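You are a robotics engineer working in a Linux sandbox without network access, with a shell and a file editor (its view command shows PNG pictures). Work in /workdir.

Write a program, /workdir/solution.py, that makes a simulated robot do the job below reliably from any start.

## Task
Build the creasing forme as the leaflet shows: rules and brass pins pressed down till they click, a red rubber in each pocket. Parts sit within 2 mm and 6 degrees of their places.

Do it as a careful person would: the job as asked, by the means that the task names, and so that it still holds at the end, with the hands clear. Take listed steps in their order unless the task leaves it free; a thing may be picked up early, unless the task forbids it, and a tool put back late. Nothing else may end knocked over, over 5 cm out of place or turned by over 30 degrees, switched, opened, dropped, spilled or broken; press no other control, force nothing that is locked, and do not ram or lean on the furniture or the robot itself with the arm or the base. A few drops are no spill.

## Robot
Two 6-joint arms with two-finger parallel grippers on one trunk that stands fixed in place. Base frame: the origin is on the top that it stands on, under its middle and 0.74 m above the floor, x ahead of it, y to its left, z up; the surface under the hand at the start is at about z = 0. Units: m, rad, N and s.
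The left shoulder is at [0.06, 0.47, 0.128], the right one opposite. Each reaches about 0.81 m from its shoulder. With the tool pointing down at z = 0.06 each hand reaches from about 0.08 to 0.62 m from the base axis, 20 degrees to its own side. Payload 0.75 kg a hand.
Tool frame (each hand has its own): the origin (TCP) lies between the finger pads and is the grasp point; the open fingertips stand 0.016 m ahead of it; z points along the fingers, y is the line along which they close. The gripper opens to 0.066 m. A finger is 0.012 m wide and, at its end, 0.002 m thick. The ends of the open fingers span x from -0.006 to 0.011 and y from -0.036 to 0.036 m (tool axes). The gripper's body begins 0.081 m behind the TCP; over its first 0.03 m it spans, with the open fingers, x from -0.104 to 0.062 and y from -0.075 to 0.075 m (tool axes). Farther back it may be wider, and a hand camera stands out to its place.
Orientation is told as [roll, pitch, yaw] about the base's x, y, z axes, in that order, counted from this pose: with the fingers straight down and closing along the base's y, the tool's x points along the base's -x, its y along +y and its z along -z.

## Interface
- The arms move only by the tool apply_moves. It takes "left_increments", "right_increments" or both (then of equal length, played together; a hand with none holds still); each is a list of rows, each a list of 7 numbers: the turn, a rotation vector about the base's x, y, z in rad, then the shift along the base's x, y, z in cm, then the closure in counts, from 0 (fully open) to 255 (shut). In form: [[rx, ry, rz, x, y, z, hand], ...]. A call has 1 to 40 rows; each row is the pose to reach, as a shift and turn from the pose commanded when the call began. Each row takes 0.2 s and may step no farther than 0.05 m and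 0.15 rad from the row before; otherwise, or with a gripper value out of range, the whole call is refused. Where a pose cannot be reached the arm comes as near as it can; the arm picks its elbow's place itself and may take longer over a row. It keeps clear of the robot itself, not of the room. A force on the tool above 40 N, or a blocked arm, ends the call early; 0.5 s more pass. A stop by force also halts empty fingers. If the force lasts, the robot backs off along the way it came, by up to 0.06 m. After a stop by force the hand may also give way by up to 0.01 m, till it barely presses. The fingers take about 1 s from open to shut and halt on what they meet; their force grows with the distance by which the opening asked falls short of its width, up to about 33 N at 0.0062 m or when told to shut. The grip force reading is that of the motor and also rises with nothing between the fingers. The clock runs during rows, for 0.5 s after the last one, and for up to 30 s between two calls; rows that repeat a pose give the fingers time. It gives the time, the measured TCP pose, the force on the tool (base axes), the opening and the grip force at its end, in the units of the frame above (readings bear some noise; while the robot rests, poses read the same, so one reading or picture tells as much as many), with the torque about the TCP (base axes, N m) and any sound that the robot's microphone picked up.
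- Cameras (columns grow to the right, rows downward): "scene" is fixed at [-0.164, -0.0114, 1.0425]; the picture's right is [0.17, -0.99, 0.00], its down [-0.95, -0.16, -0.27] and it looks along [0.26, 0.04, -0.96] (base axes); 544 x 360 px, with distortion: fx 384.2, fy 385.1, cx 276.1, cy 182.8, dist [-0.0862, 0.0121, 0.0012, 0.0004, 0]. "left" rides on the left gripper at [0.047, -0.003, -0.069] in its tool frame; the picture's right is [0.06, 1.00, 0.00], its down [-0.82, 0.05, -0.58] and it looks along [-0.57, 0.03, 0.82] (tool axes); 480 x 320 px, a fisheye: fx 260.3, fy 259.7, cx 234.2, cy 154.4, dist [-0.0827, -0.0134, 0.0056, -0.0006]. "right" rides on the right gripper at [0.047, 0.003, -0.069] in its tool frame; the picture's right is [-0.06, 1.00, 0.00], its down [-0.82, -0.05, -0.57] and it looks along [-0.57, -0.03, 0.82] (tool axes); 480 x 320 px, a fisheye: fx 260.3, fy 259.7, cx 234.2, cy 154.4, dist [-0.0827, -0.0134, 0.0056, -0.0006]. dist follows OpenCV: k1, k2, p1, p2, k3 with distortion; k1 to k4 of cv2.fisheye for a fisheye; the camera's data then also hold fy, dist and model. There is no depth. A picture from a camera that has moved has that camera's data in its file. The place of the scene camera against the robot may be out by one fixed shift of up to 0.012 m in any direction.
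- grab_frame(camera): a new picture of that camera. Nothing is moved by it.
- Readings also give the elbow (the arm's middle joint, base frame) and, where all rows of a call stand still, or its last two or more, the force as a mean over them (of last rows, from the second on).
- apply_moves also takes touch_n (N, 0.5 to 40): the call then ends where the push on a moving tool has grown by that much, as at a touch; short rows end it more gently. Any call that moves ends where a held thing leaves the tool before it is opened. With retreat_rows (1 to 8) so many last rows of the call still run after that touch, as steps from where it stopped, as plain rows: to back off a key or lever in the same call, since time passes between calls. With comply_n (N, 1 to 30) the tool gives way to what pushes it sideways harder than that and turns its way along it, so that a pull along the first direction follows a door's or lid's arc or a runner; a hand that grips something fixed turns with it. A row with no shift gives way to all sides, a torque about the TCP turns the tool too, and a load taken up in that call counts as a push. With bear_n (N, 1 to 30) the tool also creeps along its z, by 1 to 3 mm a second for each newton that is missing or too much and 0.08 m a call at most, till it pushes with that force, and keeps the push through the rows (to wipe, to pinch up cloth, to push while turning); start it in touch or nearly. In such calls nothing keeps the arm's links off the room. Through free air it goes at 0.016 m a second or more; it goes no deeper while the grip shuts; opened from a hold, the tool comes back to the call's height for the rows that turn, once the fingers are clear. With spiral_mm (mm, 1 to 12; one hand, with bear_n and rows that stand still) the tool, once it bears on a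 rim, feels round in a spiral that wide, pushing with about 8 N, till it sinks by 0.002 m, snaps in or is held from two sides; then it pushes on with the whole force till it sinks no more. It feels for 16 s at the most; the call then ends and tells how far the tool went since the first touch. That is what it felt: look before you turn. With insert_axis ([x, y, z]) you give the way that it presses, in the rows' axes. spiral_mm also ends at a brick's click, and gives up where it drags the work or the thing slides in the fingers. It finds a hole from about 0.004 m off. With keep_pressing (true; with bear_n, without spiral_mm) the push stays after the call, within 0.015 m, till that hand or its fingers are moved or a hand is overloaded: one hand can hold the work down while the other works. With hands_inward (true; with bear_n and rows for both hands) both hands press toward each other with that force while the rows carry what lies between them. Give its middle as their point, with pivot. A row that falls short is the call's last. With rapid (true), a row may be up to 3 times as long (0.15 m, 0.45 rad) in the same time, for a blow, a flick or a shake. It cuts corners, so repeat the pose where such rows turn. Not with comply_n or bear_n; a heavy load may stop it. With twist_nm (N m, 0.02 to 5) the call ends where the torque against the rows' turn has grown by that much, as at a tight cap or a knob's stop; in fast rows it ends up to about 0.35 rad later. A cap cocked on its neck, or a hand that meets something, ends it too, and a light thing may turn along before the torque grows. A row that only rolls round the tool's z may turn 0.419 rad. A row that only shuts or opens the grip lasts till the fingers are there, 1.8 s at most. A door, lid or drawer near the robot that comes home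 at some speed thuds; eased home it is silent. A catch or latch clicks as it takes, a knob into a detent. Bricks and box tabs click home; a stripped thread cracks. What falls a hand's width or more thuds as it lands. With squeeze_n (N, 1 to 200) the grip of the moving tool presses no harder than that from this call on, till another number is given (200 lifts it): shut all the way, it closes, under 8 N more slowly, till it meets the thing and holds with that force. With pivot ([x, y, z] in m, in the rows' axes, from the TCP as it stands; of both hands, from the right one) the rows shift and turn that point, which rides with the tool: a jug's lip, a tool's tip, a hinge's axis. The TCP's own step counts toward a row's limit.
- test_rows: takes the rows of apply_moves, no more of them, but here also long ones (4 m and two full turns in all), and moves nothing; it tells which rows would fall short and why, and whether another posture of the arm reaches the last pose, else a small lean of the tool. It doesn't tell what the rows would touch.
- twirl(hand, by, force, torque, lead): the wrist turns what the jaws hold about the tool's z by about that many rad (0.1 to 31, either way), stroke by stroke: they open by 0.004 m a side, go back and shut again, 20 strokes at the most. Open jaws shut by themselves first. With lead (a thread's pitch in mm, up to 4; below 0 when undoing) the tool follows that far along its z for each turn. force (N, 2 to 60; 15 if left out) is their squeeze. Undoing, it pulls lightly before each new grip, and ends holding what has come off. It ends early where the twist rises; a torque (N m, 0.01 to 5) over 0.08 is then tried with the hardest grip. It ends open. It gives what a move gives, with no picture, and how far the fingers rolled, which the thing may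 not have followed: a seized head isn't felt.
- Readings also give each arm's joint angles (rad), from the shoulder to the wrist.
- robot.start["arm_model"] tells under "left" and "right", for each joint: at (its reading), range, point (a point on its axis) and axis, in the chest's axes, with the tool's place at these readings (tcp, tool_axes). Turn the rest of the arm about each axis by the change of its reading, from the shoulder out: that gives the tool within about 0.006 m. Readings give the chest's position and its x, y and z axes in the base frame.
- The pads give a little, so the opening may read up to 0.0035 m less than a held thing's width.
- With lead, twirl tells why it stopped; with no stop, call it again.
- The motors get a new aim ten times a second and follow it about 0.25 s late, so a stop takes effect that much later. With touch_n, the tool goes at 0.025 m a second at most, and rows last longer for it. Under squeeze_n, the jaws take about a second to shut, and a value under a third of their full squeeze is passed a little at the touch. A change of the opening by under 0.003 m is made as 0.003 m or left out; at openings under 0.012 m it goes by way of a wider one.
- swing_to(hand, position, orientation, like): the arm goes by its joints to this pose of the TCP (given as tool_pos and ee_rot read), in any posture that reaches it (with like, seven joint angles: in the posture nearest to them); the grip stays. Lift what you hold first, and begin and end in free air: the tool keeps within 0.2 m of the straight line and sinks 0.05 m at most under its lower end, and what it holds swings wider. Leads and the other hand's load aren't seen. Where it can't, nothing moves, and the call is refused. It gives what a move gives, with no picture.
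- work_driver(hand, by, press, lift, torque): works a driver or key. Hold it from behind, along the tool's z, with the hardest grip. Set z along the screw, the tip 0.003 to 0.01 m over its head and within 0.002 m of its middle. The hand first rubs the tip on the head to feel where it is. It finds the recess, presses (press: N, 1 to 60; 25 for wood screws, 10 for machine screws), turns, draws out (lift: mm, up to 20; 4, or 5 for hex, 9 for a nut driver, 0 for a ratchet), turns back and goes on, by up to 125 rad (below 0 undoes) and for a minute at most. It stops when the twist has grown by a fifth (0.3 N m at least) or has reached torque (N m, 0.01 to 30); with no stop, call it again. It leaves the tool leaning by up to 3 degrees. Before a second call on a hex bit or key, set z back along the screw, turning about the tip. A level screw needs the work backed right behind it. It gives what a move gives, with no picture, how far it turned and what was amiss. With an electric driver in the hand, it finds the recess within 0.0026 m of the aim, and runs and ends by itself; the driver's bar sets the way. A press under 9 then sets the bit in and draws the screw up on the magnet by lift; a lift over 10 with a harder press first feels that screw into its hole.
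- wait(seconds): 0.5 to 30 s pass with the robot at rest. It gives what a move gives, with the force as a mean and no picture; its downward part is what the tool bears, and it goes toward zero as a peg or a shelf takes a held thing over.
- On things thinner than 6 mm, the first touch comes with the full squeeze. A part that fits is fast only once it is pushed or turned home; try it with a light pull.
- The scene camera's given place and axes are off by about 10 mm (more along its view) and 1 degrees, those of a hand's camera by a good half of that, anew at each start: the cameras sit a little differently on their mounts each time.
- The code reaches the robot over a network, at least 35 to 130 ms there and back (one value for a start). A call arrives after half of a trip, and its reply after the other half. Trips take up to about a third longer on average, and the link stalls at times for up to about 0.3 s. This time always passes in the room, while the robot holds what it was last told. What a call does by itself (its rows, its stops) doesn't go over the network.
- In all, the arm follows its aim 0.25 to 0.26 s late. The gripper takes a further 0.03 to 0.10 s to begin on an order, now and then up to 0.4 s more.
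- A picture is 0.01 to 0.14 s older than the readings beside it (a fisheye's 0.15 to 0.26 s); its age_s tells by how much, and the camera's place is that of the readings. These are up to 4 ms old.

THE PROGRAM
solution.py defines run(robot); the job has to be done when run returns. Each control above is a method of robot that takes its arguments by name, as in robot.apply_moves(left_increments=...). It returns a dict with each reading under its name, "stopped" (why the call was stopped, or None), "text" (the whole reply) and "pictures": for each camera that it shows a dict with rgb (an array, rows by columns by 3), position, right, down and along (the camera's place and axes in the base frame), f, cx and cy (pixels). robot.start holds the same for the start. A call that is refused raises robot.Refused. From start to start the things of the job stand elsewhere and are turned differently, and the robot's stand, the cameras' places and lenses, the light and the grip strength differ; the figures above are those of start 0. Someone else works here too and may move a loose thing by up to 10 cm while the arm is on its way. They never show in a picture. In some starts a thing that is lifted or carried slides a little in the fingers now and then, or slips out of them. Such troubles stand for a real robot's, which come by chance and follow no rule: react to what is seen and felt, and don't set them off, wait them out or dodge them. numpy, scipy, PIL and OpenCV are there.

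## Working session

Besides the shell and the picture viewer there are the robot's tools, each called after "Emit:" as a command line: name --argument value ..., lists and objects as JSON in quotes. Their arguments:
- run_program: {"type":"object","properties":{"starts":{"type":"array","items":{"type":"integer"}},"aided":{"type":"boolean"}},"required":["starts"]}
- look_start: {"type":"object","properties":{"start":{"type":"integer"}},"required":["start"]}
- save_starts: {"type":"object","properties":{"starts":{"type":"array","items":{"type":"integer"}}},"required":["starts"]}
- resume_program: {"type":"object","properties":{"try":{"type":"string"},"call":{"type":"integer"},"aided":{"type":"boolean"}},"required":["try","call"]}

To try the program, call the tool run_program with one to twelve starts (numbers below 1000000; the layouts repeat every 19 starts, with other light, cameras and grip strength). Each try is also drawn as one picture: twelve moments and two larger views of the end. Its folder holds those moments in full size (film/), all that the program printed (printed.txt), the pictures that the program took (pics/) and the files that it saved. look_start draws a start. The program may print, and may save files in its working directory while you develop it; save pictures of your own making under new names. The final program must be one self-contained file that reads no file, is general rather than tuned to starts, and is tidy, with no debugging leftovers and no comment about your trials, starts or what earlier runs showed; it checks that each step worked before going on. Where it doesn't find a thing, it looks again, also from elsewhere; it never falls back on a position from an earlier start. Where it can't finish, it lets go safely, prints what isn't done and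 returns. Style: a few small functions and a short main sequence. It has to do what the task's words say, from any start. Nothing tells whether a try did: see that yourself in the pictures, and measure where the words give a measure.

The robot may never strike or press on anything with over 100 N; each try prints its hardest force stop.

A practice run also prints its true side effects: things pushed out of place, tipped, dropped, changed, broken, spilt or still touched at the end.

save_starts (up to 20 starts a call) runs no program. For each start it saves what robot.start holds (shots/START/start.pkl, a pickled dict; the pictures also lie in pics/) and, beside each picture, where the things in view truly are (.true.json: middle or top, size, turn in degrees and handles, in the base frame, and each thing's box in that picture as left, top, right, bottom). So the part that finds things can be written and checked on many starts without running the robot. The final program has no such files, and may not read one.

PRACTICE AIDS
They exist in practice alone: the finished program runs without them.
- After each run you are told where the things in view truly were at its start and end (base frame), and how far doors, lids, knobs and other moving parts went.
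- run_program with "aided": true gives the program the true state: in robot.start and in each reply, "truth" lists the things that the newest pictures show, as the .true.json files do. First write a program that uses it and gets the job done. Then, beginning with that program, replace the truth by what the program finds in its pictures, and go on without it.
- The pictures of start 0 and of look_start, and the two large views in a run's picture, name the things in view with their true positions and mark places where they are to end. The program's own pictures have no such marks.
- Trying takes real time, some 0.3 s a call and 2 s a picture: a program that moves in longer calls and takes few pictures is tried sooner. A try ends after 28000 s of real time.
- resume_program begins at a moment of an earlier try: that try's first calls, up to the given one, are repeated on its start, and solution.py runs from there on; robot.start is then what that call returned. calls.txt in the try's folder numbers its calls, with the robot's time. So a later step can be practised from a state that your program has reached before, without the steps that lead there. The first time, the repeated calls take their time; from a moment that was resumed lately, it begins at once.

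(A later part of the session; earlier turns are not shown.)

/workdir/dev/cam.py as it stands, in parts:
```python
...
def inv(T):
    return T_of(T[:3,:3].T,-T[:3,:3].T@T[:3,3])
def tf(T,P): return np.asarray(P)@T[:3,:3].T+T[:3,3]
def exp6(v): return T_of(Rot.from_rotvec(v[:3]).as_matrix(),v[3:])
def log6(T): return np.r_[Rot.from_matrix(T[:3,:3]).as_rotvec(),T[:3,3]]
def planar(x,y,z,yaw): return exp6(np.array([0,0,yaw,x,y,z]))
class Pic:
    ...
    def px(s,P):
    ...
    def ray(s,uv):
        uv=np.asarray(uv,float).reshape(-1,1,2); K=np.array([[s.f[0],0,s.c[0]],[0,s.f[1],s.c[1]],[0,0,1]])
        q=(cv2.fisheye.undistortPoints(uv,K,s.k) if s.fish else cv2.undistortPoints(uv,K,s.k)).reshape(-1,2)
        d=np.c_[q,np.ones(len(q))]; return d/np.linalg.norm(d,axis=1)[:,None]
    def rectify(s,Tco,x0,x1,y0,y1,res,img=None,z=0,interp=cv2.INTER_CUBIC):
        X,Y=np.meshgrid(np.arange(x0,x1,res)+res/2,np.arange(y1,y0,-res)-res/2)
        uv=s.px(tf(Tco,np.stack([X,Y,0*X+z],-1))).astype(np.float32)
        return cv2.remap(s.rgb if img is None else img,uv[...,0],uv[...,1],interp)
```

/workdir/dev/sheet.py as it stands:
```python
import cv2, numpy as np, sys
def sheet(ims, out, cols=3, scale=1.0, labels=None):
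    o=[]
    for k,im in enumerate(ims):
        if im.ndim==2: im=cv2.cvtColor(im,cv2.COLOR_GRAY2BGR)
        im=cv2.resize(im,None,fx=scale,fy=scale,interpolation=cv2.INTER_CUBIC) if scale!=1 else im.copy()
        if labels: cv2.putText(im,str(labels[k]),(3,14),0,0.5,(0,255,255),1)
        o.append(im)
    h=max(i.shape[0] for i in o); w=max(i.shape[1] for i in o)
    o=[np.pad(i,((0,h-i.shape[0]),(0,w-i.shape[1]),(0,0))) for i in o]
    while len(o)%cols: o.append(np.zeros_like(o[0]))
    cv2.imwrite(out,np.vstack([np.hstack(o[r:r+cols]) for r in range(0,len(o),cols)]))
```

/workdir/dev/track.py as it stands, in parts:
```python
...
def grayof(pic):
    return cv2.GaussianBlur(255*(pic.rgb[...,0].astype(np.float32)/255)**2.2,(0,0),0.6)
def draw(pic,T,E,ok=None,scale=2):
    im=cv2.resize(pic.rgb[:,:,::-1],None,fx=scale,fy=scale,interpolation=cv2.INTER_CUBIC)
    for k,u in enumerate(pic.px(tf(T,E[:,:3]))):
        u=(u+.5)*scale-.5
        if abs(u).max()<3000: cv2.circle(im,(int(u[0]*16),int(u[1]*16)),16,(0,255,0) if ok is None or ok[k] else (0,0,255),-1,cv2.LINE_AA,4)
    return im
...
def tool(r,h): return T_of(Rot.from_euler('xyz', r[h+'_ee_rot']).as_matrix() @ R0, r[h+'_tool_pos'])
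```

View /workdir/v/a.png

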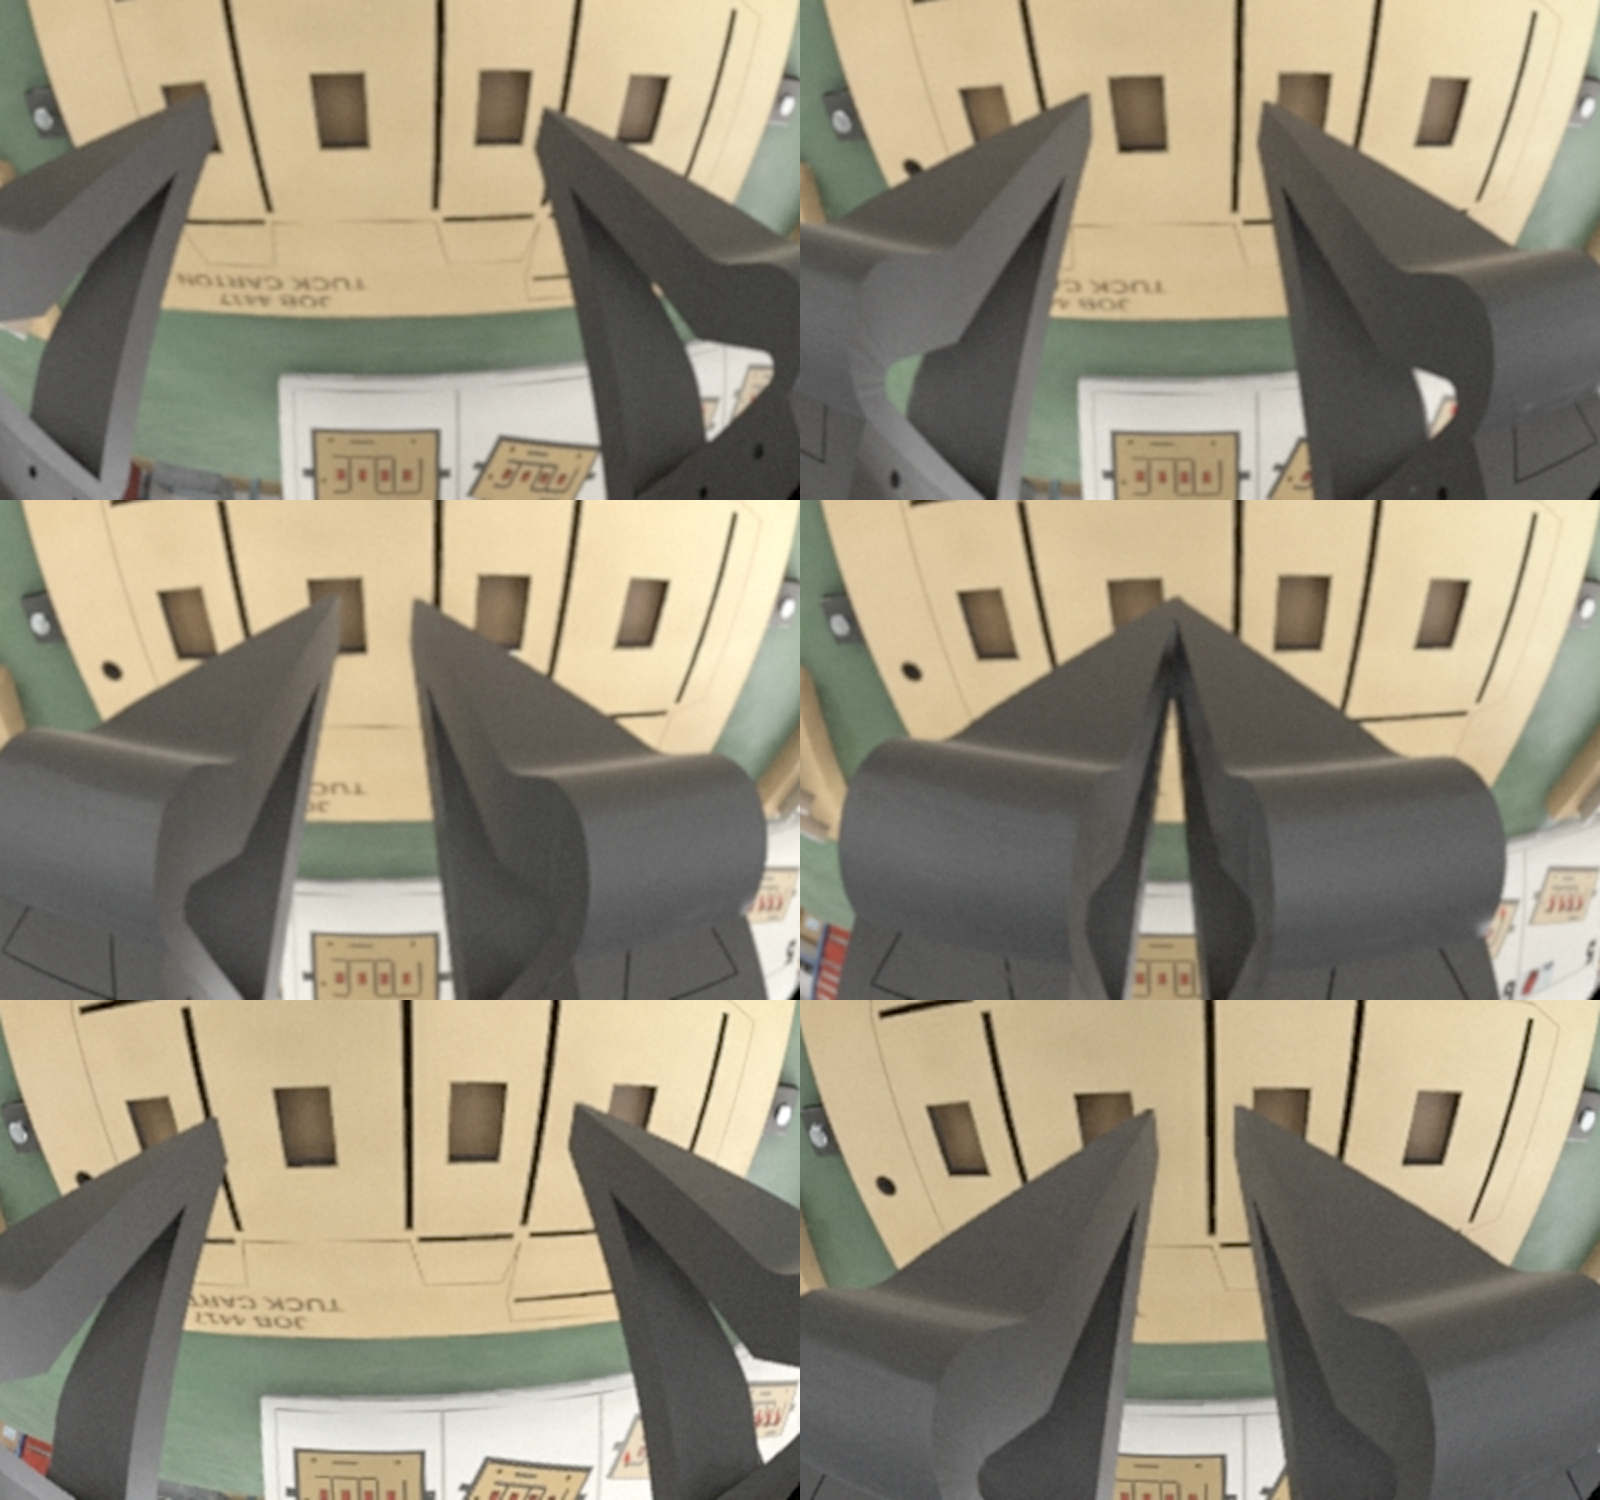

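```bash
cd /workdir; cat > dev/ba2.py <<'EOF'
import sys; sys.path.insert(0,'dev')
from sheet import *; from track import *
import pickle
from scipy.optimize import least_squares
np.set_printoptions(precision=2,suppress=True,linewidth=150)
L=pickle.load(open('runs/005_start0/log.pkl','rb'))
L=[l for l in L if l[0] not in ('g255',)]
P=[Pic(l[2]['pictures'][l[1]]) for l in L]; W=[l[3][l[1]+'_opening'] for l in L]
X0={h:np.mean([log6(inv(p.T)@tool(l[3],h)) for p,l in zip(P,L) if l[1]==h],0) for h in ('left','right')}
print({h:log6(inv(exp6(x)))*1000 for h,x in X0.items()})
# params mm: outer A(x,y,z=16) B(x,y,z=-12); tip A(x=6,y,z) B(x=-4,y,z); inner A(x,y,z=12) B(x,y,z=-40)
m0=np.array([6,1.5,14,18, 0,16,0,16, -6,0,-22,1.])
def lines(m): return np.array([[[m[0],m[1],15],[m[2],m[3],-12]],[[5,m[4],m[5]],[-4,m[6],m[7]]],[[m[8],m[9],12],[m[10],m[11],-35]]])/1000
def pts(m,w):
    out=[]
    for sg in (-1,1):
        for k,(a,b) in enumerate(lines(m)):
            t=np.linspace(0,1,(24,10,30)[k])[:,None]; p=a+(b-a)*t; p[:,1]=sg*(p[:,1]+w/2); d=(b-a)*[1,sg,1]
            out.append(np.c_[p,np.tile(d/np.linalg.norm(d),(len(p),1)),np.full(len(p),sg*(1 if k==0 else -1))])
    return np.vstack(out)
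picks={0:[[(142.5,116),(50,159)],[(142.5,116),(147,139)],[(147,139),(103.5,319)],[(312.5,123.5),(400,175)],[(312.5,123.5),(308.5,144)],[(308.5,144),(343.5,319)]],
4:[[(209,118),(90,188)],[(209,118),(209,140)],[(209,140),(172.5,319)],[(247.5,119),(370,196)],[(247.5,119),(245.5,139)],[(245.5,139),(267.5,319)]]}
def f0(v):
    out=[]; T=exp6(X0['left'])@exp6(v[12:]/1000)
    for i,pk in picks.items():
        for j,(u,w) in enumerate(pk):
            r=P[i].ray([u,w]); n=np.cross(r[0],r[1]); n/=np.linalg.norm(n); l=lines(v[:12])[j%3].copy(); l[:,1]=(-1 if j<3 else 1)*(l[:,1]+W[i]/2)
            out+=list(tf(T,l)@n*1e3/.3)
    r=P[0].ray([(142.5,116),(312.5,123.5)])
    for sg,rr in zip((-1,1),r): out+=list(np.cross(tf(T,np.array([.006,sg*W[0]/2,.016])),rr)*1e3)
    return np.r_[out,v[12:15]/8,v[15:]/5]
s=least_squares(f0,np.r_[m0,np.zeros(6)]); print(s.x); m=s.x[:12]
def meas(p,T,E,rng):
    g=grayof(p); Pc=tf(T,E[:,:3]); uv=p.px(Pc); dt=p.px(Pc+1e-4*E[:,3:6]@T[:3,:3].T)-uv; dt/=np.linalg.norm(dt,axis=1)[:,None]
    n=np.c_[dt[:,1],-dt[:,0]]*E[:,6:7]; s=np.arange(-rng-1,rng+1.01,.5); Q=uv[:,None]+n[:,None]*s[None,:,None]
    prof=ndi.map_coordinates(g,[Q[...,1],Q[...,0]],order=1,cval=np.nan); gr=prof[:,2:]-prof[:,:-2]; s=s[1:-1]; ok=np.isfinite(gr).all(1); gr=np.nan_to_num(gr)
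    j=np.argmax(gr[:,1:-1],1)+1; i=np.arange(len(j)); a,b,c=gr[i,j-1],gr[i,j],gr[i,j+1]; ok&=(b>=a)&(b>=c)&(b>6)
    return uv+n*(s[j]+.5*np.clip(.5*(a-c)/(a-2*b+c-1e-9),-.5,.5))[:,None],n,ok
dx={'left':s.x[12:].copy(),'right':np.zeros(6)}
for rng in (16,16,10,6,3,2,2):
    M=[meas(p,exp6(X0[l[1]])@exp6(dx[l[1]]/1000),pts(m,w),rng) for p,l,w in zip(P,L,W)]
    def f(v):
        out=[]
        for p,l,w,(q,n,ok) in zip(P,L,W,M):
            T=exp6(X0[l[1]])@exp6((v[12:18] if l[1]=='left' else v[18:])/1000)
            out.append(((p.px(tf(T,pts(v[:12],w)[:,:3]))-q)*n).sum(1)[ok])
        return np.r_[np.concatenate(out),v[12:15]/50,v[18:21]/50,(v[5]-16)*10,(v[0]-6.3)*10,(v[:12]-m)*(10 if rng>5 else .01)]
    s=least_squares(f,np.r_[m,dx['left'],dx['right']],loss='cauchy',f_scale=rng*.15); m=s.x[:12]; dx={'left':s.x[12:18],'right':s.x[18:]}
    print(rng,np.median(abs(s.fun)),m,dx)
print(lines(m)*1000)
sheet([draw(P[i],exp6(X0[L[i][1]])@exp6(dx[L[i][1]]/1000),pts(m,W[i]),M[i][2],2)[160:,80:880] for i in (0,4,7,11)],'v/a.png',2)
pickle.dump({h:exp6(X0[h])@exp6(dx[h]/1000) for h in dx},open('dev/X0.pkl','wb'))
EOF
python3 dev/ba2.py
```

```text
{'left': array([-489.29, -462.61, 1458.85,   47.42,   -2.78,  -68.17]), 'right': array([-468.83, -499.13, 1574.17,   46.48,    3.27,  -67.91])}
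[  6.82  -0.64  10.82  13.19   0.14  14.84   0.14  15.23  -5.54   0.74 -25.67   6.62   5.27   0.1   -5.83  -3.25  -2.25   3.15]
16 0.3620156383731206 [  6.43   3.37  10.79  13.24  -0.43  14.88  -0.61  15.26  -5.5    0.35 -25.65   5.44] {'left': array([  8.04, -61.2 ,  -4.84,  -3.3 ,  -2.38,   3.59]), 'right': array([-13.38, -57.78,   0.77,  -2.39,   1.03,  -3.28])}
16 0.3242874620510623 [  6.38   3.35  10.77  13.3   -0.54  14.96  -0.54  15.23  -5.51   0.31 -25.65   5.41] {'left': array([  7.41, -55.44,  -5.25,  -3.17,  -2.37,   3.39]), 'right': array([-14.18, -60.09,   2.51,  -2.41,   1.02,  -3.52])}
10 0.24270595954256674 [  6.32   3.25  10.78  13.35  -0.49  15.01  -0.37  15.23  -5.47   0.34 -25.65   5.35] {'left': array([  8.75, -55.38,  -5.47,  -3.19,  -2.37,   3.44]), 'right': array([-14.18, -58.72,   3.95,  -2.38,   1.08,  -3.62])}
6 0.20303644693246892 [  6.31   2.44  10.46  13.4   -0.39  15.03  -0.26  15.24  -5.45   0.31 -25.65   5.28] {'left': array([  9.87, -54.23,  -5.63,  -3.01,  -2.38,   3.8 ]), 'right': array([-13.54, -56.09,   4.5 ,  -2.19,   1.11,  -3.26])}
3 0.17125444258979117 [  6.3    2.11  11.41  14.38  -0.27  16.    -0.11  16.2   -5.67   0.31 -22.84   5.13] {'left': array([11.14,  0.07, -5.  , -3.39, -2.38,  3.41]), 'right': array([-14.19,  -1.47,   4.12,  -2.56,   1.12,  -3.7 ])}
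2 0.1532156826004339 [  6.3    2.29  11.48  14.46  -0.24  16.    -0.12  16.48  -5.67   0.32 -22.84   5.16] {'left': array([10.84,  1.01, -5.29, -3.44, -2.39,  3.28]), 'right': array([-14.12,  -0.76,   4.14,  -2.6 ,   1.12,  -3.82])}
2 0.15392096041836986 [  6.3    2.22  11.45  14.45  -0.22  16.    -0.12  16.36  -5.61   0.3  -22.86   5.16] {'left': array([10.99,  0.96, -5.31, -3.43, -2.39,  3.37]), 'right': array([-14.15,  -1.13,   4.31,  -2.61,   1.13,  -3.73])}
[[[  6.3    2.22  15.  ]
  [ 11.45  14.45 -12.  ]]

 [[  5.    -0.22  16.  ]
  [ -4.    -0.12  16.36]]

 [[ -5.61   0.3   12.  ]
  [-22.86   5.16 -35.  ]]]
```

View /workdir/v/a.png

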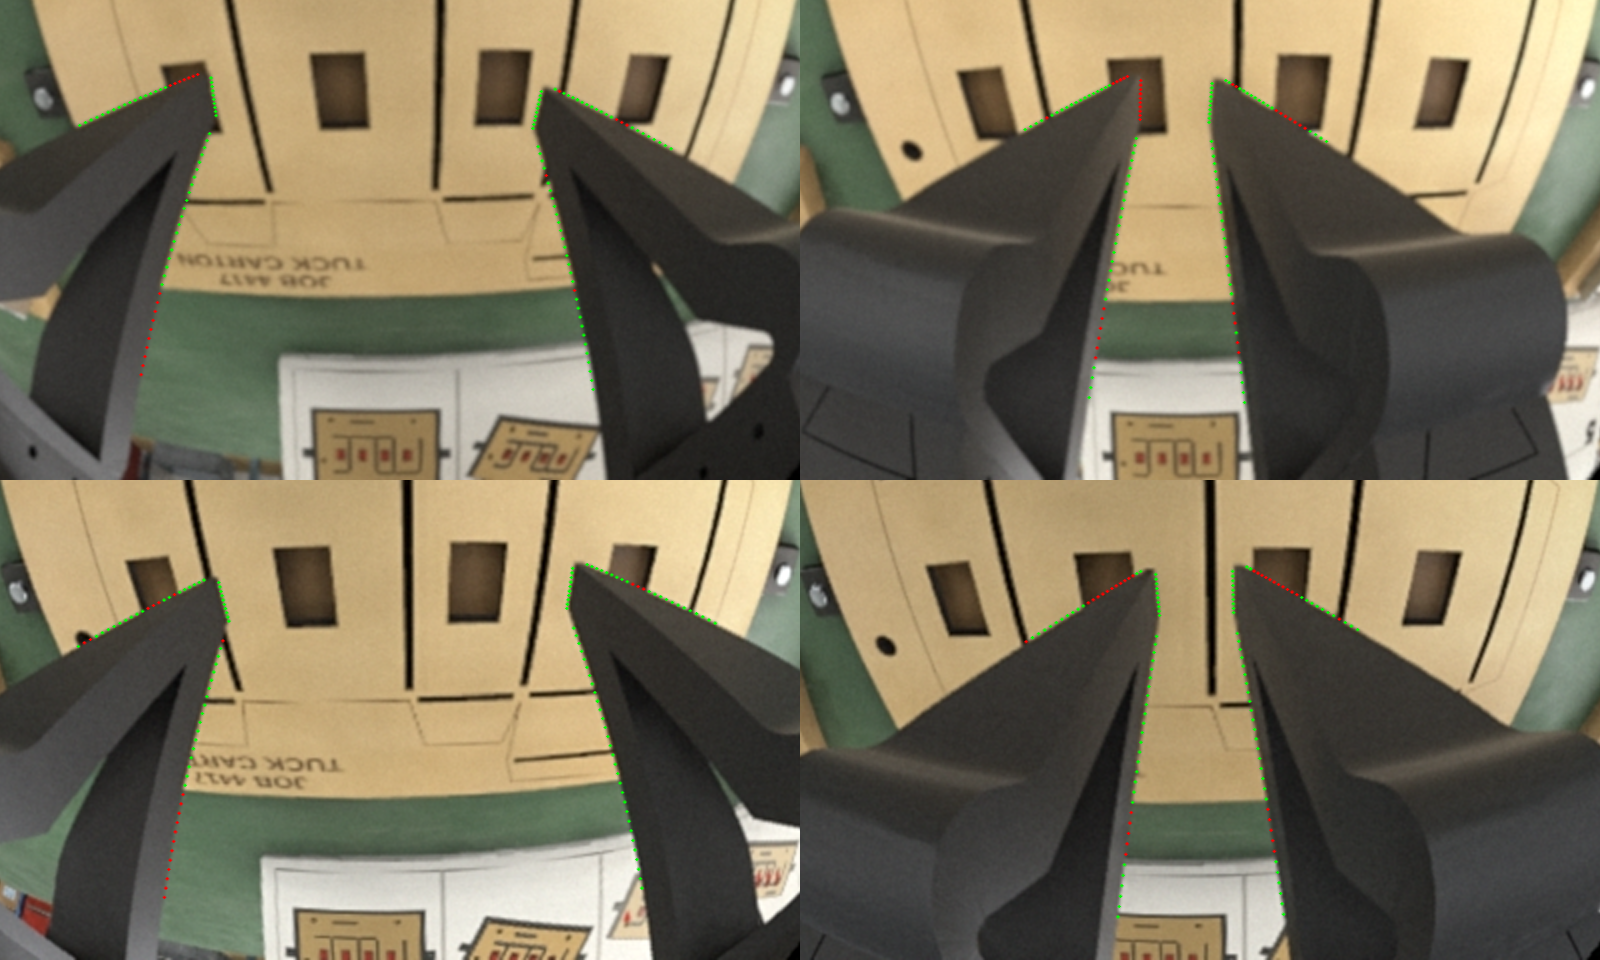

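```bash
cd /workdir; cat > dev/coarse.py <<'EOF'
import sys; sys.path.insert(0,'dev')
from sheet import *; from track import *; from kin import *
import pickle,json,time
np.set_printoptions(precision=3,suppress=True,linewidth=150)
RES=.003; X0,X1,Y0,Y1=-.2,.75,-.6,.6
def classes(rgb):
    r,g,b=np.moveaxis(cv2.GaussianBlur(rgb,(0,0),.7).astype(np.float32)+4,-1,0)
    wood=(r>1.06*g)&(r<1.6*g)&(r>1.25*b)&(r>70)&(b>.3*r)
    green=(g>1.06*r)&(g>1.04*b)
    return wood.astype(np.float32),green.astype(np.float32)
def find(p,size,n=1):
    wood,green=[p.rectify(inv(p.T),X0,X1,Y0,Y1,RES,c,z=.02,interp=cv2.INTER_LINEAR) for c in classes(p.rgb)]
    k=int(np.hypot(*size)/2/RES)+8; u,v=np.meshgrid(np.arange(-k,k+1)*RES,-np.arange(-k,k+1)*RES); S=[]; yaws=np.radians(np.arange(0,180 if size[0]!=size[1] else 90,3))
    for a in yaws:
        d=np.maximum(abs(u*np.cos(a)+v*np.sin(a))-size[0]/2,abs(-u*np.sin(a)+v*np.cos(a))-size[1]/2)
        inside=(d<0)/np.sum(d<0); rim=((d<0)&(d>-.015)); rim=rim/rim.sum(); ring=(d>.003)&(d<.02); ring=ring/ring.sum()
        S.append(cv2.filter2D(wood,-1,(inside+rim)/2-ring,borderType=0)-cv2.filter2D(green,-1,(inside+rim)/2,borderType=0))
    S=np.array(S); out=[]
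    for _ in range(n):
        a,i,j=np.unravel_index(S.argmax(),S.shape); out.append((S[a,i,j],X0+(j+.5)*RES,Y1-(i+.5)*RES,yaws[a])); S[:,max(0,i-35):i+35,max(0,j-35):j+35]=-1
    return out
if __name__=='__main__':
  ims=[];res={}
  for i in range(19):
    s=pickle.load(open(f'shots/{i}/start.pkl','rb')); p=Pic(s['pictures']['scene'])
    f=find(p,(.27,.216),2); r=find(p,(.15,.15),4)
    print(i,'forme',np.array(f[0])*[1,1,1,57.3],'2nd %.2f'%f[1][0],'racks',np.round([x[0] for x in r],2)); res[i]=(f,r)
    im=p.rectify(inv(p.T),X0,X1,Y0,Y1,RES,z=.02)[:,:,::-1].copy()
    for (sc,x,y,a),sz in [(f[0],(.27,.216))]+[(q,(.15,.15)) for q in r[:2]]:
        c=tf(planar(x,y,0,a),np.array([[1,1,0],[1,-1,0],[-1,-1,0],[-1,1,0]])*[sz[0]/2,sz[1]/2,0])
        cv2.polylines(im,[np.int32(np.c_[(c[:,0]-X0)/RES,(Y1-c[:,1])/RES])],True,(255,0,255))
    ims.append(np.rot90(im))
  sheet(ims,'v/a.png',5,1,range(19)); pickle.dump(res,open('dev/coarse.pkl','wb'))
EOF
time python3 dev/coarse.py
```

```text
0 forme [ 0.896  0.161  0.025 90.007] 2nd 0.31 racks [0.95 0.93 0.54 0.52]
1 forme [ 0.97   0.155 -0.011 90.007] 2nd 0.24 racks [0.97 0.91 0.53 0.52]
2 forme [ 0.75   0.195  0.016 93.007] 2nd 0.30 racks [0.85 0.53 0.5  0.47]
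3 forme [ 0.842  0.167  0.052 87.006] 2nd 0.17 racks [0.9  0.52 0.52 0.52]
4 forme [ 0.959  0.167 -0.008 90.007] 2nd 0.26 racks [0.97 0.91 0.53 0.5 ]
5 forme [ 0.868  0.435  0.013 90.007] 2nd 0.20 racks [0.92 0.92 0.52 0.51]
6 forme [ 0.899  0.167 -0.002 90.007] 2nd 0.32 racks [0.9  0.79 0.52 0.52]
7 forme [ 0.982  0.17   0.004 90.007] 2nd 0.23 racks [0.92 0.89 0.53 0.53]
8 forme [ 0.922  0.179  0.01  90.007] 2nd 0.19 racks [0.88 0.69 0.52 0.52]
9 forme [ 0.867  0.17   0.007 90.007] 2nd 0.29 racks [0.97 0.97 0.53 0.52]
10 forme [ 0.777  0.152 -0.002 90.007] 2nd 0.25 racks [0.98 0.97 0.62 0.61]
11 forme [ 0.763  0.182  0.004 87.006] 2nd 0.51 racks [0.92 0.89 0.51 0.51]
12 forme [ 0.897  0.192 -0.074 90.007] 2nd 0.20 racks [0.83 0.57 0.53 0.53]
13 forme [ 0.795  0.164 -0.074 93.007] 2nd 0.26 racks [0.82 0.68 0.52 0.44]
14 forme [ 0.677  0.195 -0.086 90.007] 2nd 0.18 racks [0.97 0.94 0.56 0.47]
15 forme [ 0.639  0.189 -0.011 93.007] 2nd 0.22 racks [0.67 0.54 0.5  0.44]
16 forme [ 0.967  0.176  0.007 90.007] 2nd 0.20 racks [0.96 0.89 0.53 0.52]
17 forme [ 0.528  0.201  0.043 90.007] 2nd 0.47 racks [0.94 0.93 0.55 0.54]
18 forme [ 0.983  0.158 -0.002 90.007] 2nd 0.15 racks [0.95 0.94 0.53 0.52]
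real	0m16.778s
user	0m16.621s
sys	0m0.382s
```

View /workdir/v/a.png

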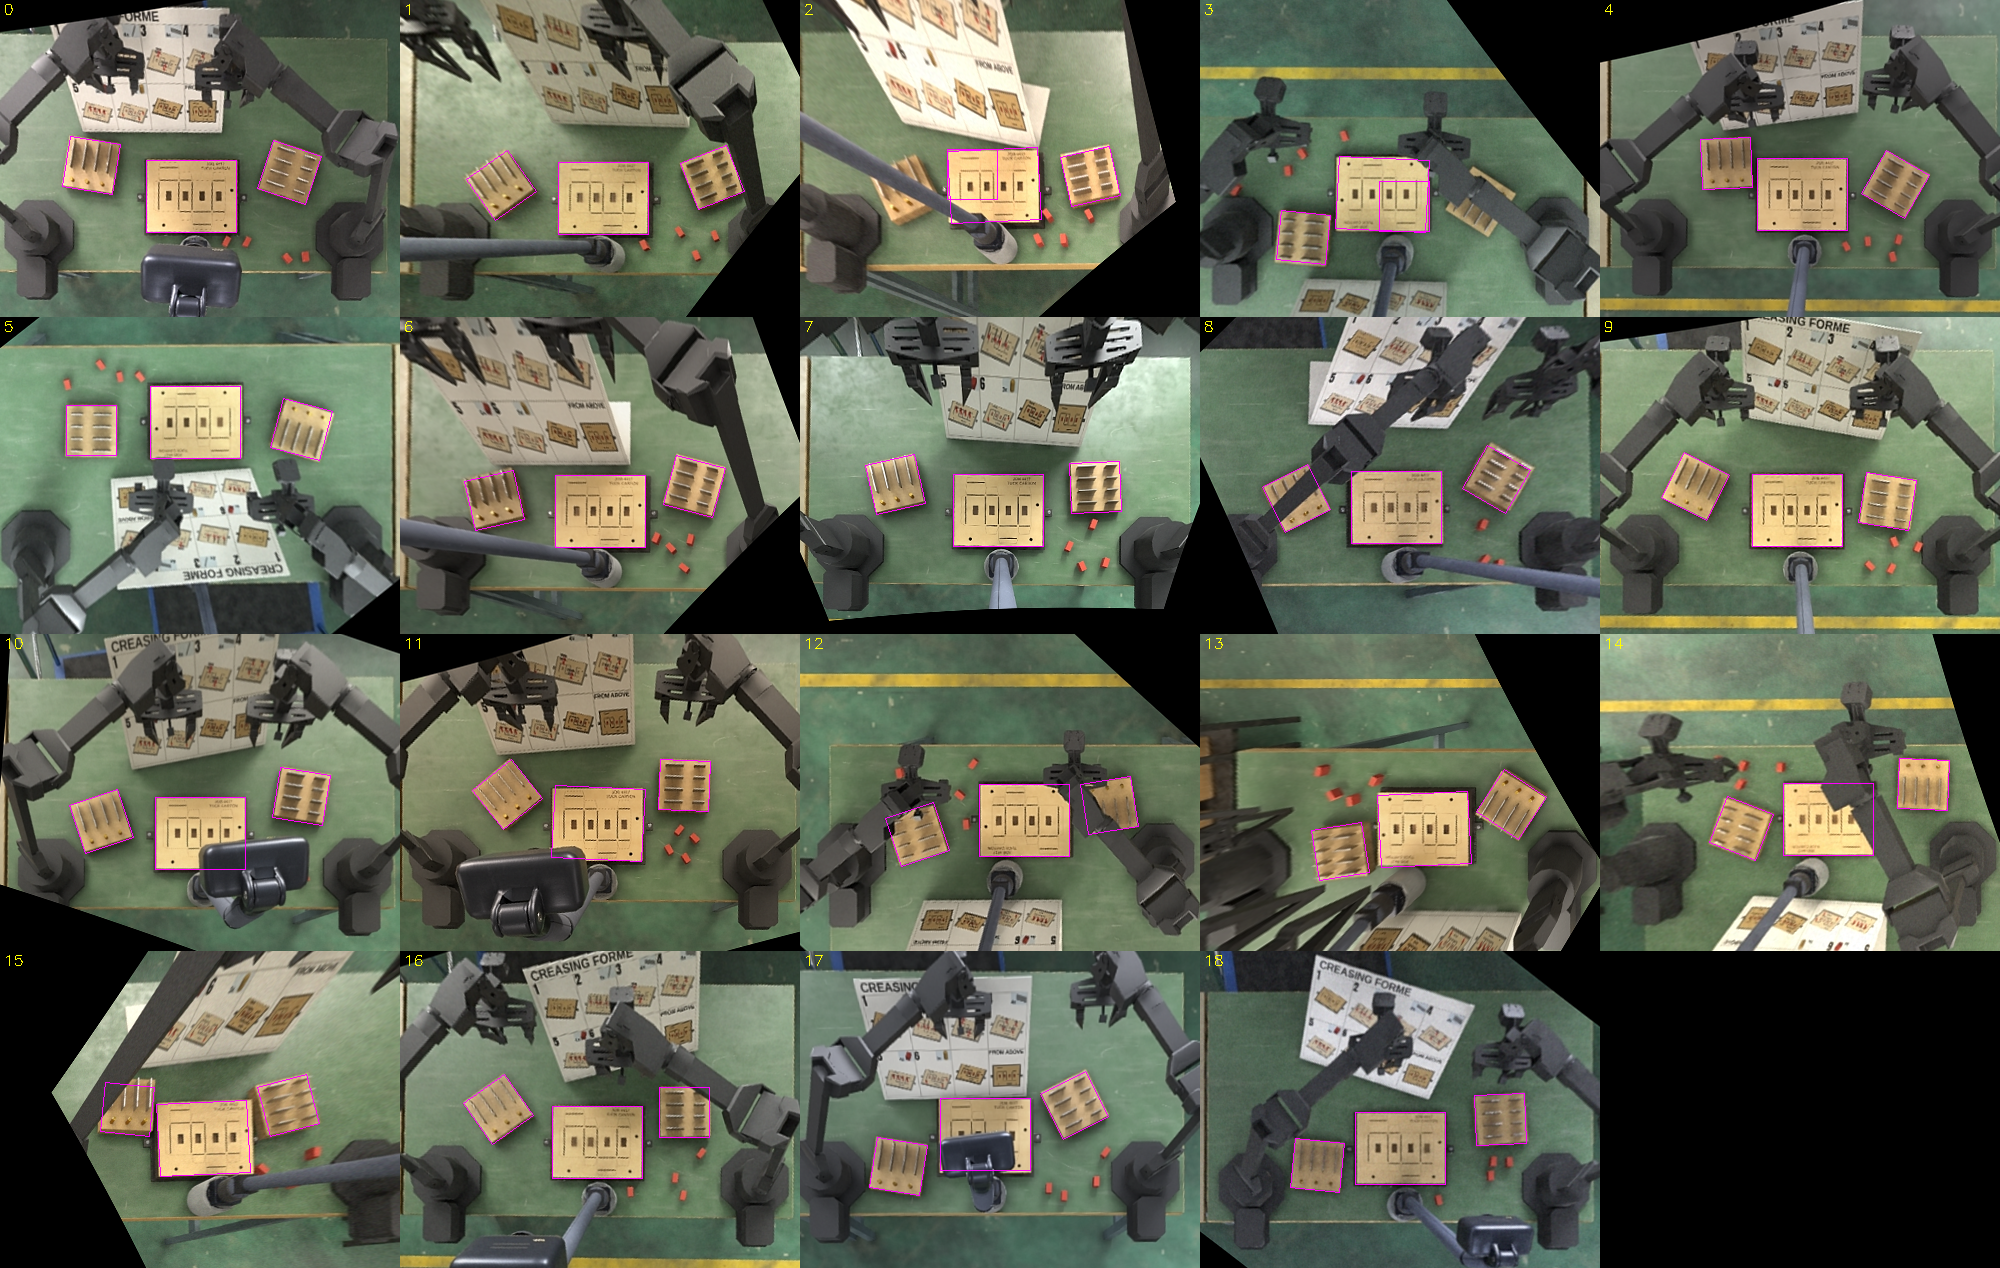

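Emit:
save_starts --starts '[19,22,24,31,32,33,36,43,62,81,100,1000]'

```text
shots/19: start.pkl, pics/000_scene.true.json, pics/000_right.true.json, pics/000_left.true.json
shots/22: start.pkl, pics/000_scene.true.json, pics/000_right.true.json, pics/000_left.true.json
shots/24: start.pkl, pics/000_scene.true.json, pics/000_right.true.json, pics/000_left.true.json
shots/31: start.pkl, pics/000_scene.true.json, pics/000_right.true.json, pics/000_left.true.json
shots/32: start.pkl, pics/000_scene.true.json, pics/000_right.true.json, pics/000_left.true.json
shots/33: start.pkl, pics/000_scene.true.json, pics/000_right.true.json, pics/000_left.true.json
shots/36: start.pkl, pics/000_scene.true.json, pics/000_right.true.json, pics/000_left.true.json
shots/43: start.pkl, pics/000_scene.true.json, pics/000_right.true.json, pics/000_left.true.json
shots/62: start.pkl, pics/000_scene.true.json, pics/000_right.true.json, pics/000_left.true.json
shots/81: start.pkl, pics/000_scene.true.json, pics/000_right.true.json, pics/000_left.true.json
shots/100: start.pkl, pics/000_scene.true.json, pics/000_right.true.json, pics/000_left.true.json
shots/1000: start.pkl, pics/000_scene.true.json, pics/000_right.true.json, pics/000_left.true.json
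```

```bash
cd /workdir; python3 -c "
import sys; sys.path.insert(0,'dev')
from coarse import *
for i in [19, 22, 24, 31, 32, 33, 36, 43, 62, 81, 100, 1000]:
    s=pickle.load(open(f'shots/{i}/start.pkl','rb')); p=Pic(s['pictures']['scene'])
    th=json.load(open(f'shots/{i}/pics/000_scene.true.json'))['things']
    print(i,i%19,np.array(find(p,(.27,.216))[0]),p.T[:3,3],[t['centre'] for t in th if t['name'][0]=='l'][:1], s['pictures']['left']['model'], s['pictures']['left']['f'],s['pictures']['left']['rgb'].shape, (inv(tool(s,'left'))@Pic(s['pictures']['left']).T)[:3,3])
"
```

```text
19 0 [0.66  0.147 0.019 1.518] [-0.064  0.295  1.018] [[0.297, 0.363, 0.022]] fisheye 260.3 (320, 480, 3) [ 0.047 -0.002 -0.068]
22 3 [0.654 0.17  0.04  1.571] [ 0.638 -0.341  0.853] [[0.105, -0.283, 0.022]] fisheye 260.3 (320, 480, 3) [ 0.047 -0.003 -0.068]
24 5 [ 0.924  0.405 -0.014  1.518] [0.729 0.153 1.035] [[0.36, -0.373, 0.022]] fisheye 260.3 (320, 480, 3) [ 0.047 -0.003 -0.068]
31 12 [ 0.751  0.176 -0.049  1.571] [ 0.557 -0.341  1.299] [[0.206, -0.371, 0.022]] fisheye 260.3 (320, 480, 3) [ 0.047 -0.003 -0.068]
32 13 [ 0.739  0.198 -0.049  1.571] [ 0.551 -0.642  0.705] [[0.199, -0.356, 0.022]] fisheye 260.3 (320, 480, 3) [ 0.047 -0.003 -0.068]
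33 14 [ 0.68   0.176 -0.074  1.571] [0.724 0.068 1.297] [[0.256, -0.403, 0.022]] fisheye 260.3 (320, 480, 3) [ 0.048 -0.003 -0.068]
36 17 [0.679 0.189 0.019 1.518] [-0.348 -0.134  1.276] [[0.116, 0.317, 0.022]] fisheye 260.3 (320, 480, 3) [ 0.048 -0.003 -0.068]
43 5 [0.868 0.426 0.013 1.518] [ 1.136 -0.787  0.931] [[0.36, -0.373, 0.022]] fisheye 260.3 (320, 480, 3) [ 0.047 -0.003 -0.068]
62 5 [ 0.968  0.449 -0.005  1.571] [ 0.871 -0.061  1.003] [[0.36, -0.373, 0.022]] fisheye 260.3 (320, 480, 3) [ 0.047 -0.002 -0.068]
81 5 [ 0.848  0.402 -0.032  1.623] [0.883 0.076 0.996] [[0.36, -0.373, 0.022]] fisheye 260.3 (320, 480, 3) [ 0.047 -0.003 -0.068]
100 5 [ 0.99   0.435 -0.029  1.571] [0.845 0.061 1.013] [[0.36, -0.373, 0.022]] fisheye 260.3 (320, 480, 3) [ 0.047 -0.003 -0.068]
1000 12 [ 0.668  0.164 -0.04   1.571] [ 0.444 -0.117  1.007] [[0.206, -0.371, 0.022]] fisheye 260.3 (320, 480, 3) [ 0.047 -0.003 -0.068]
```

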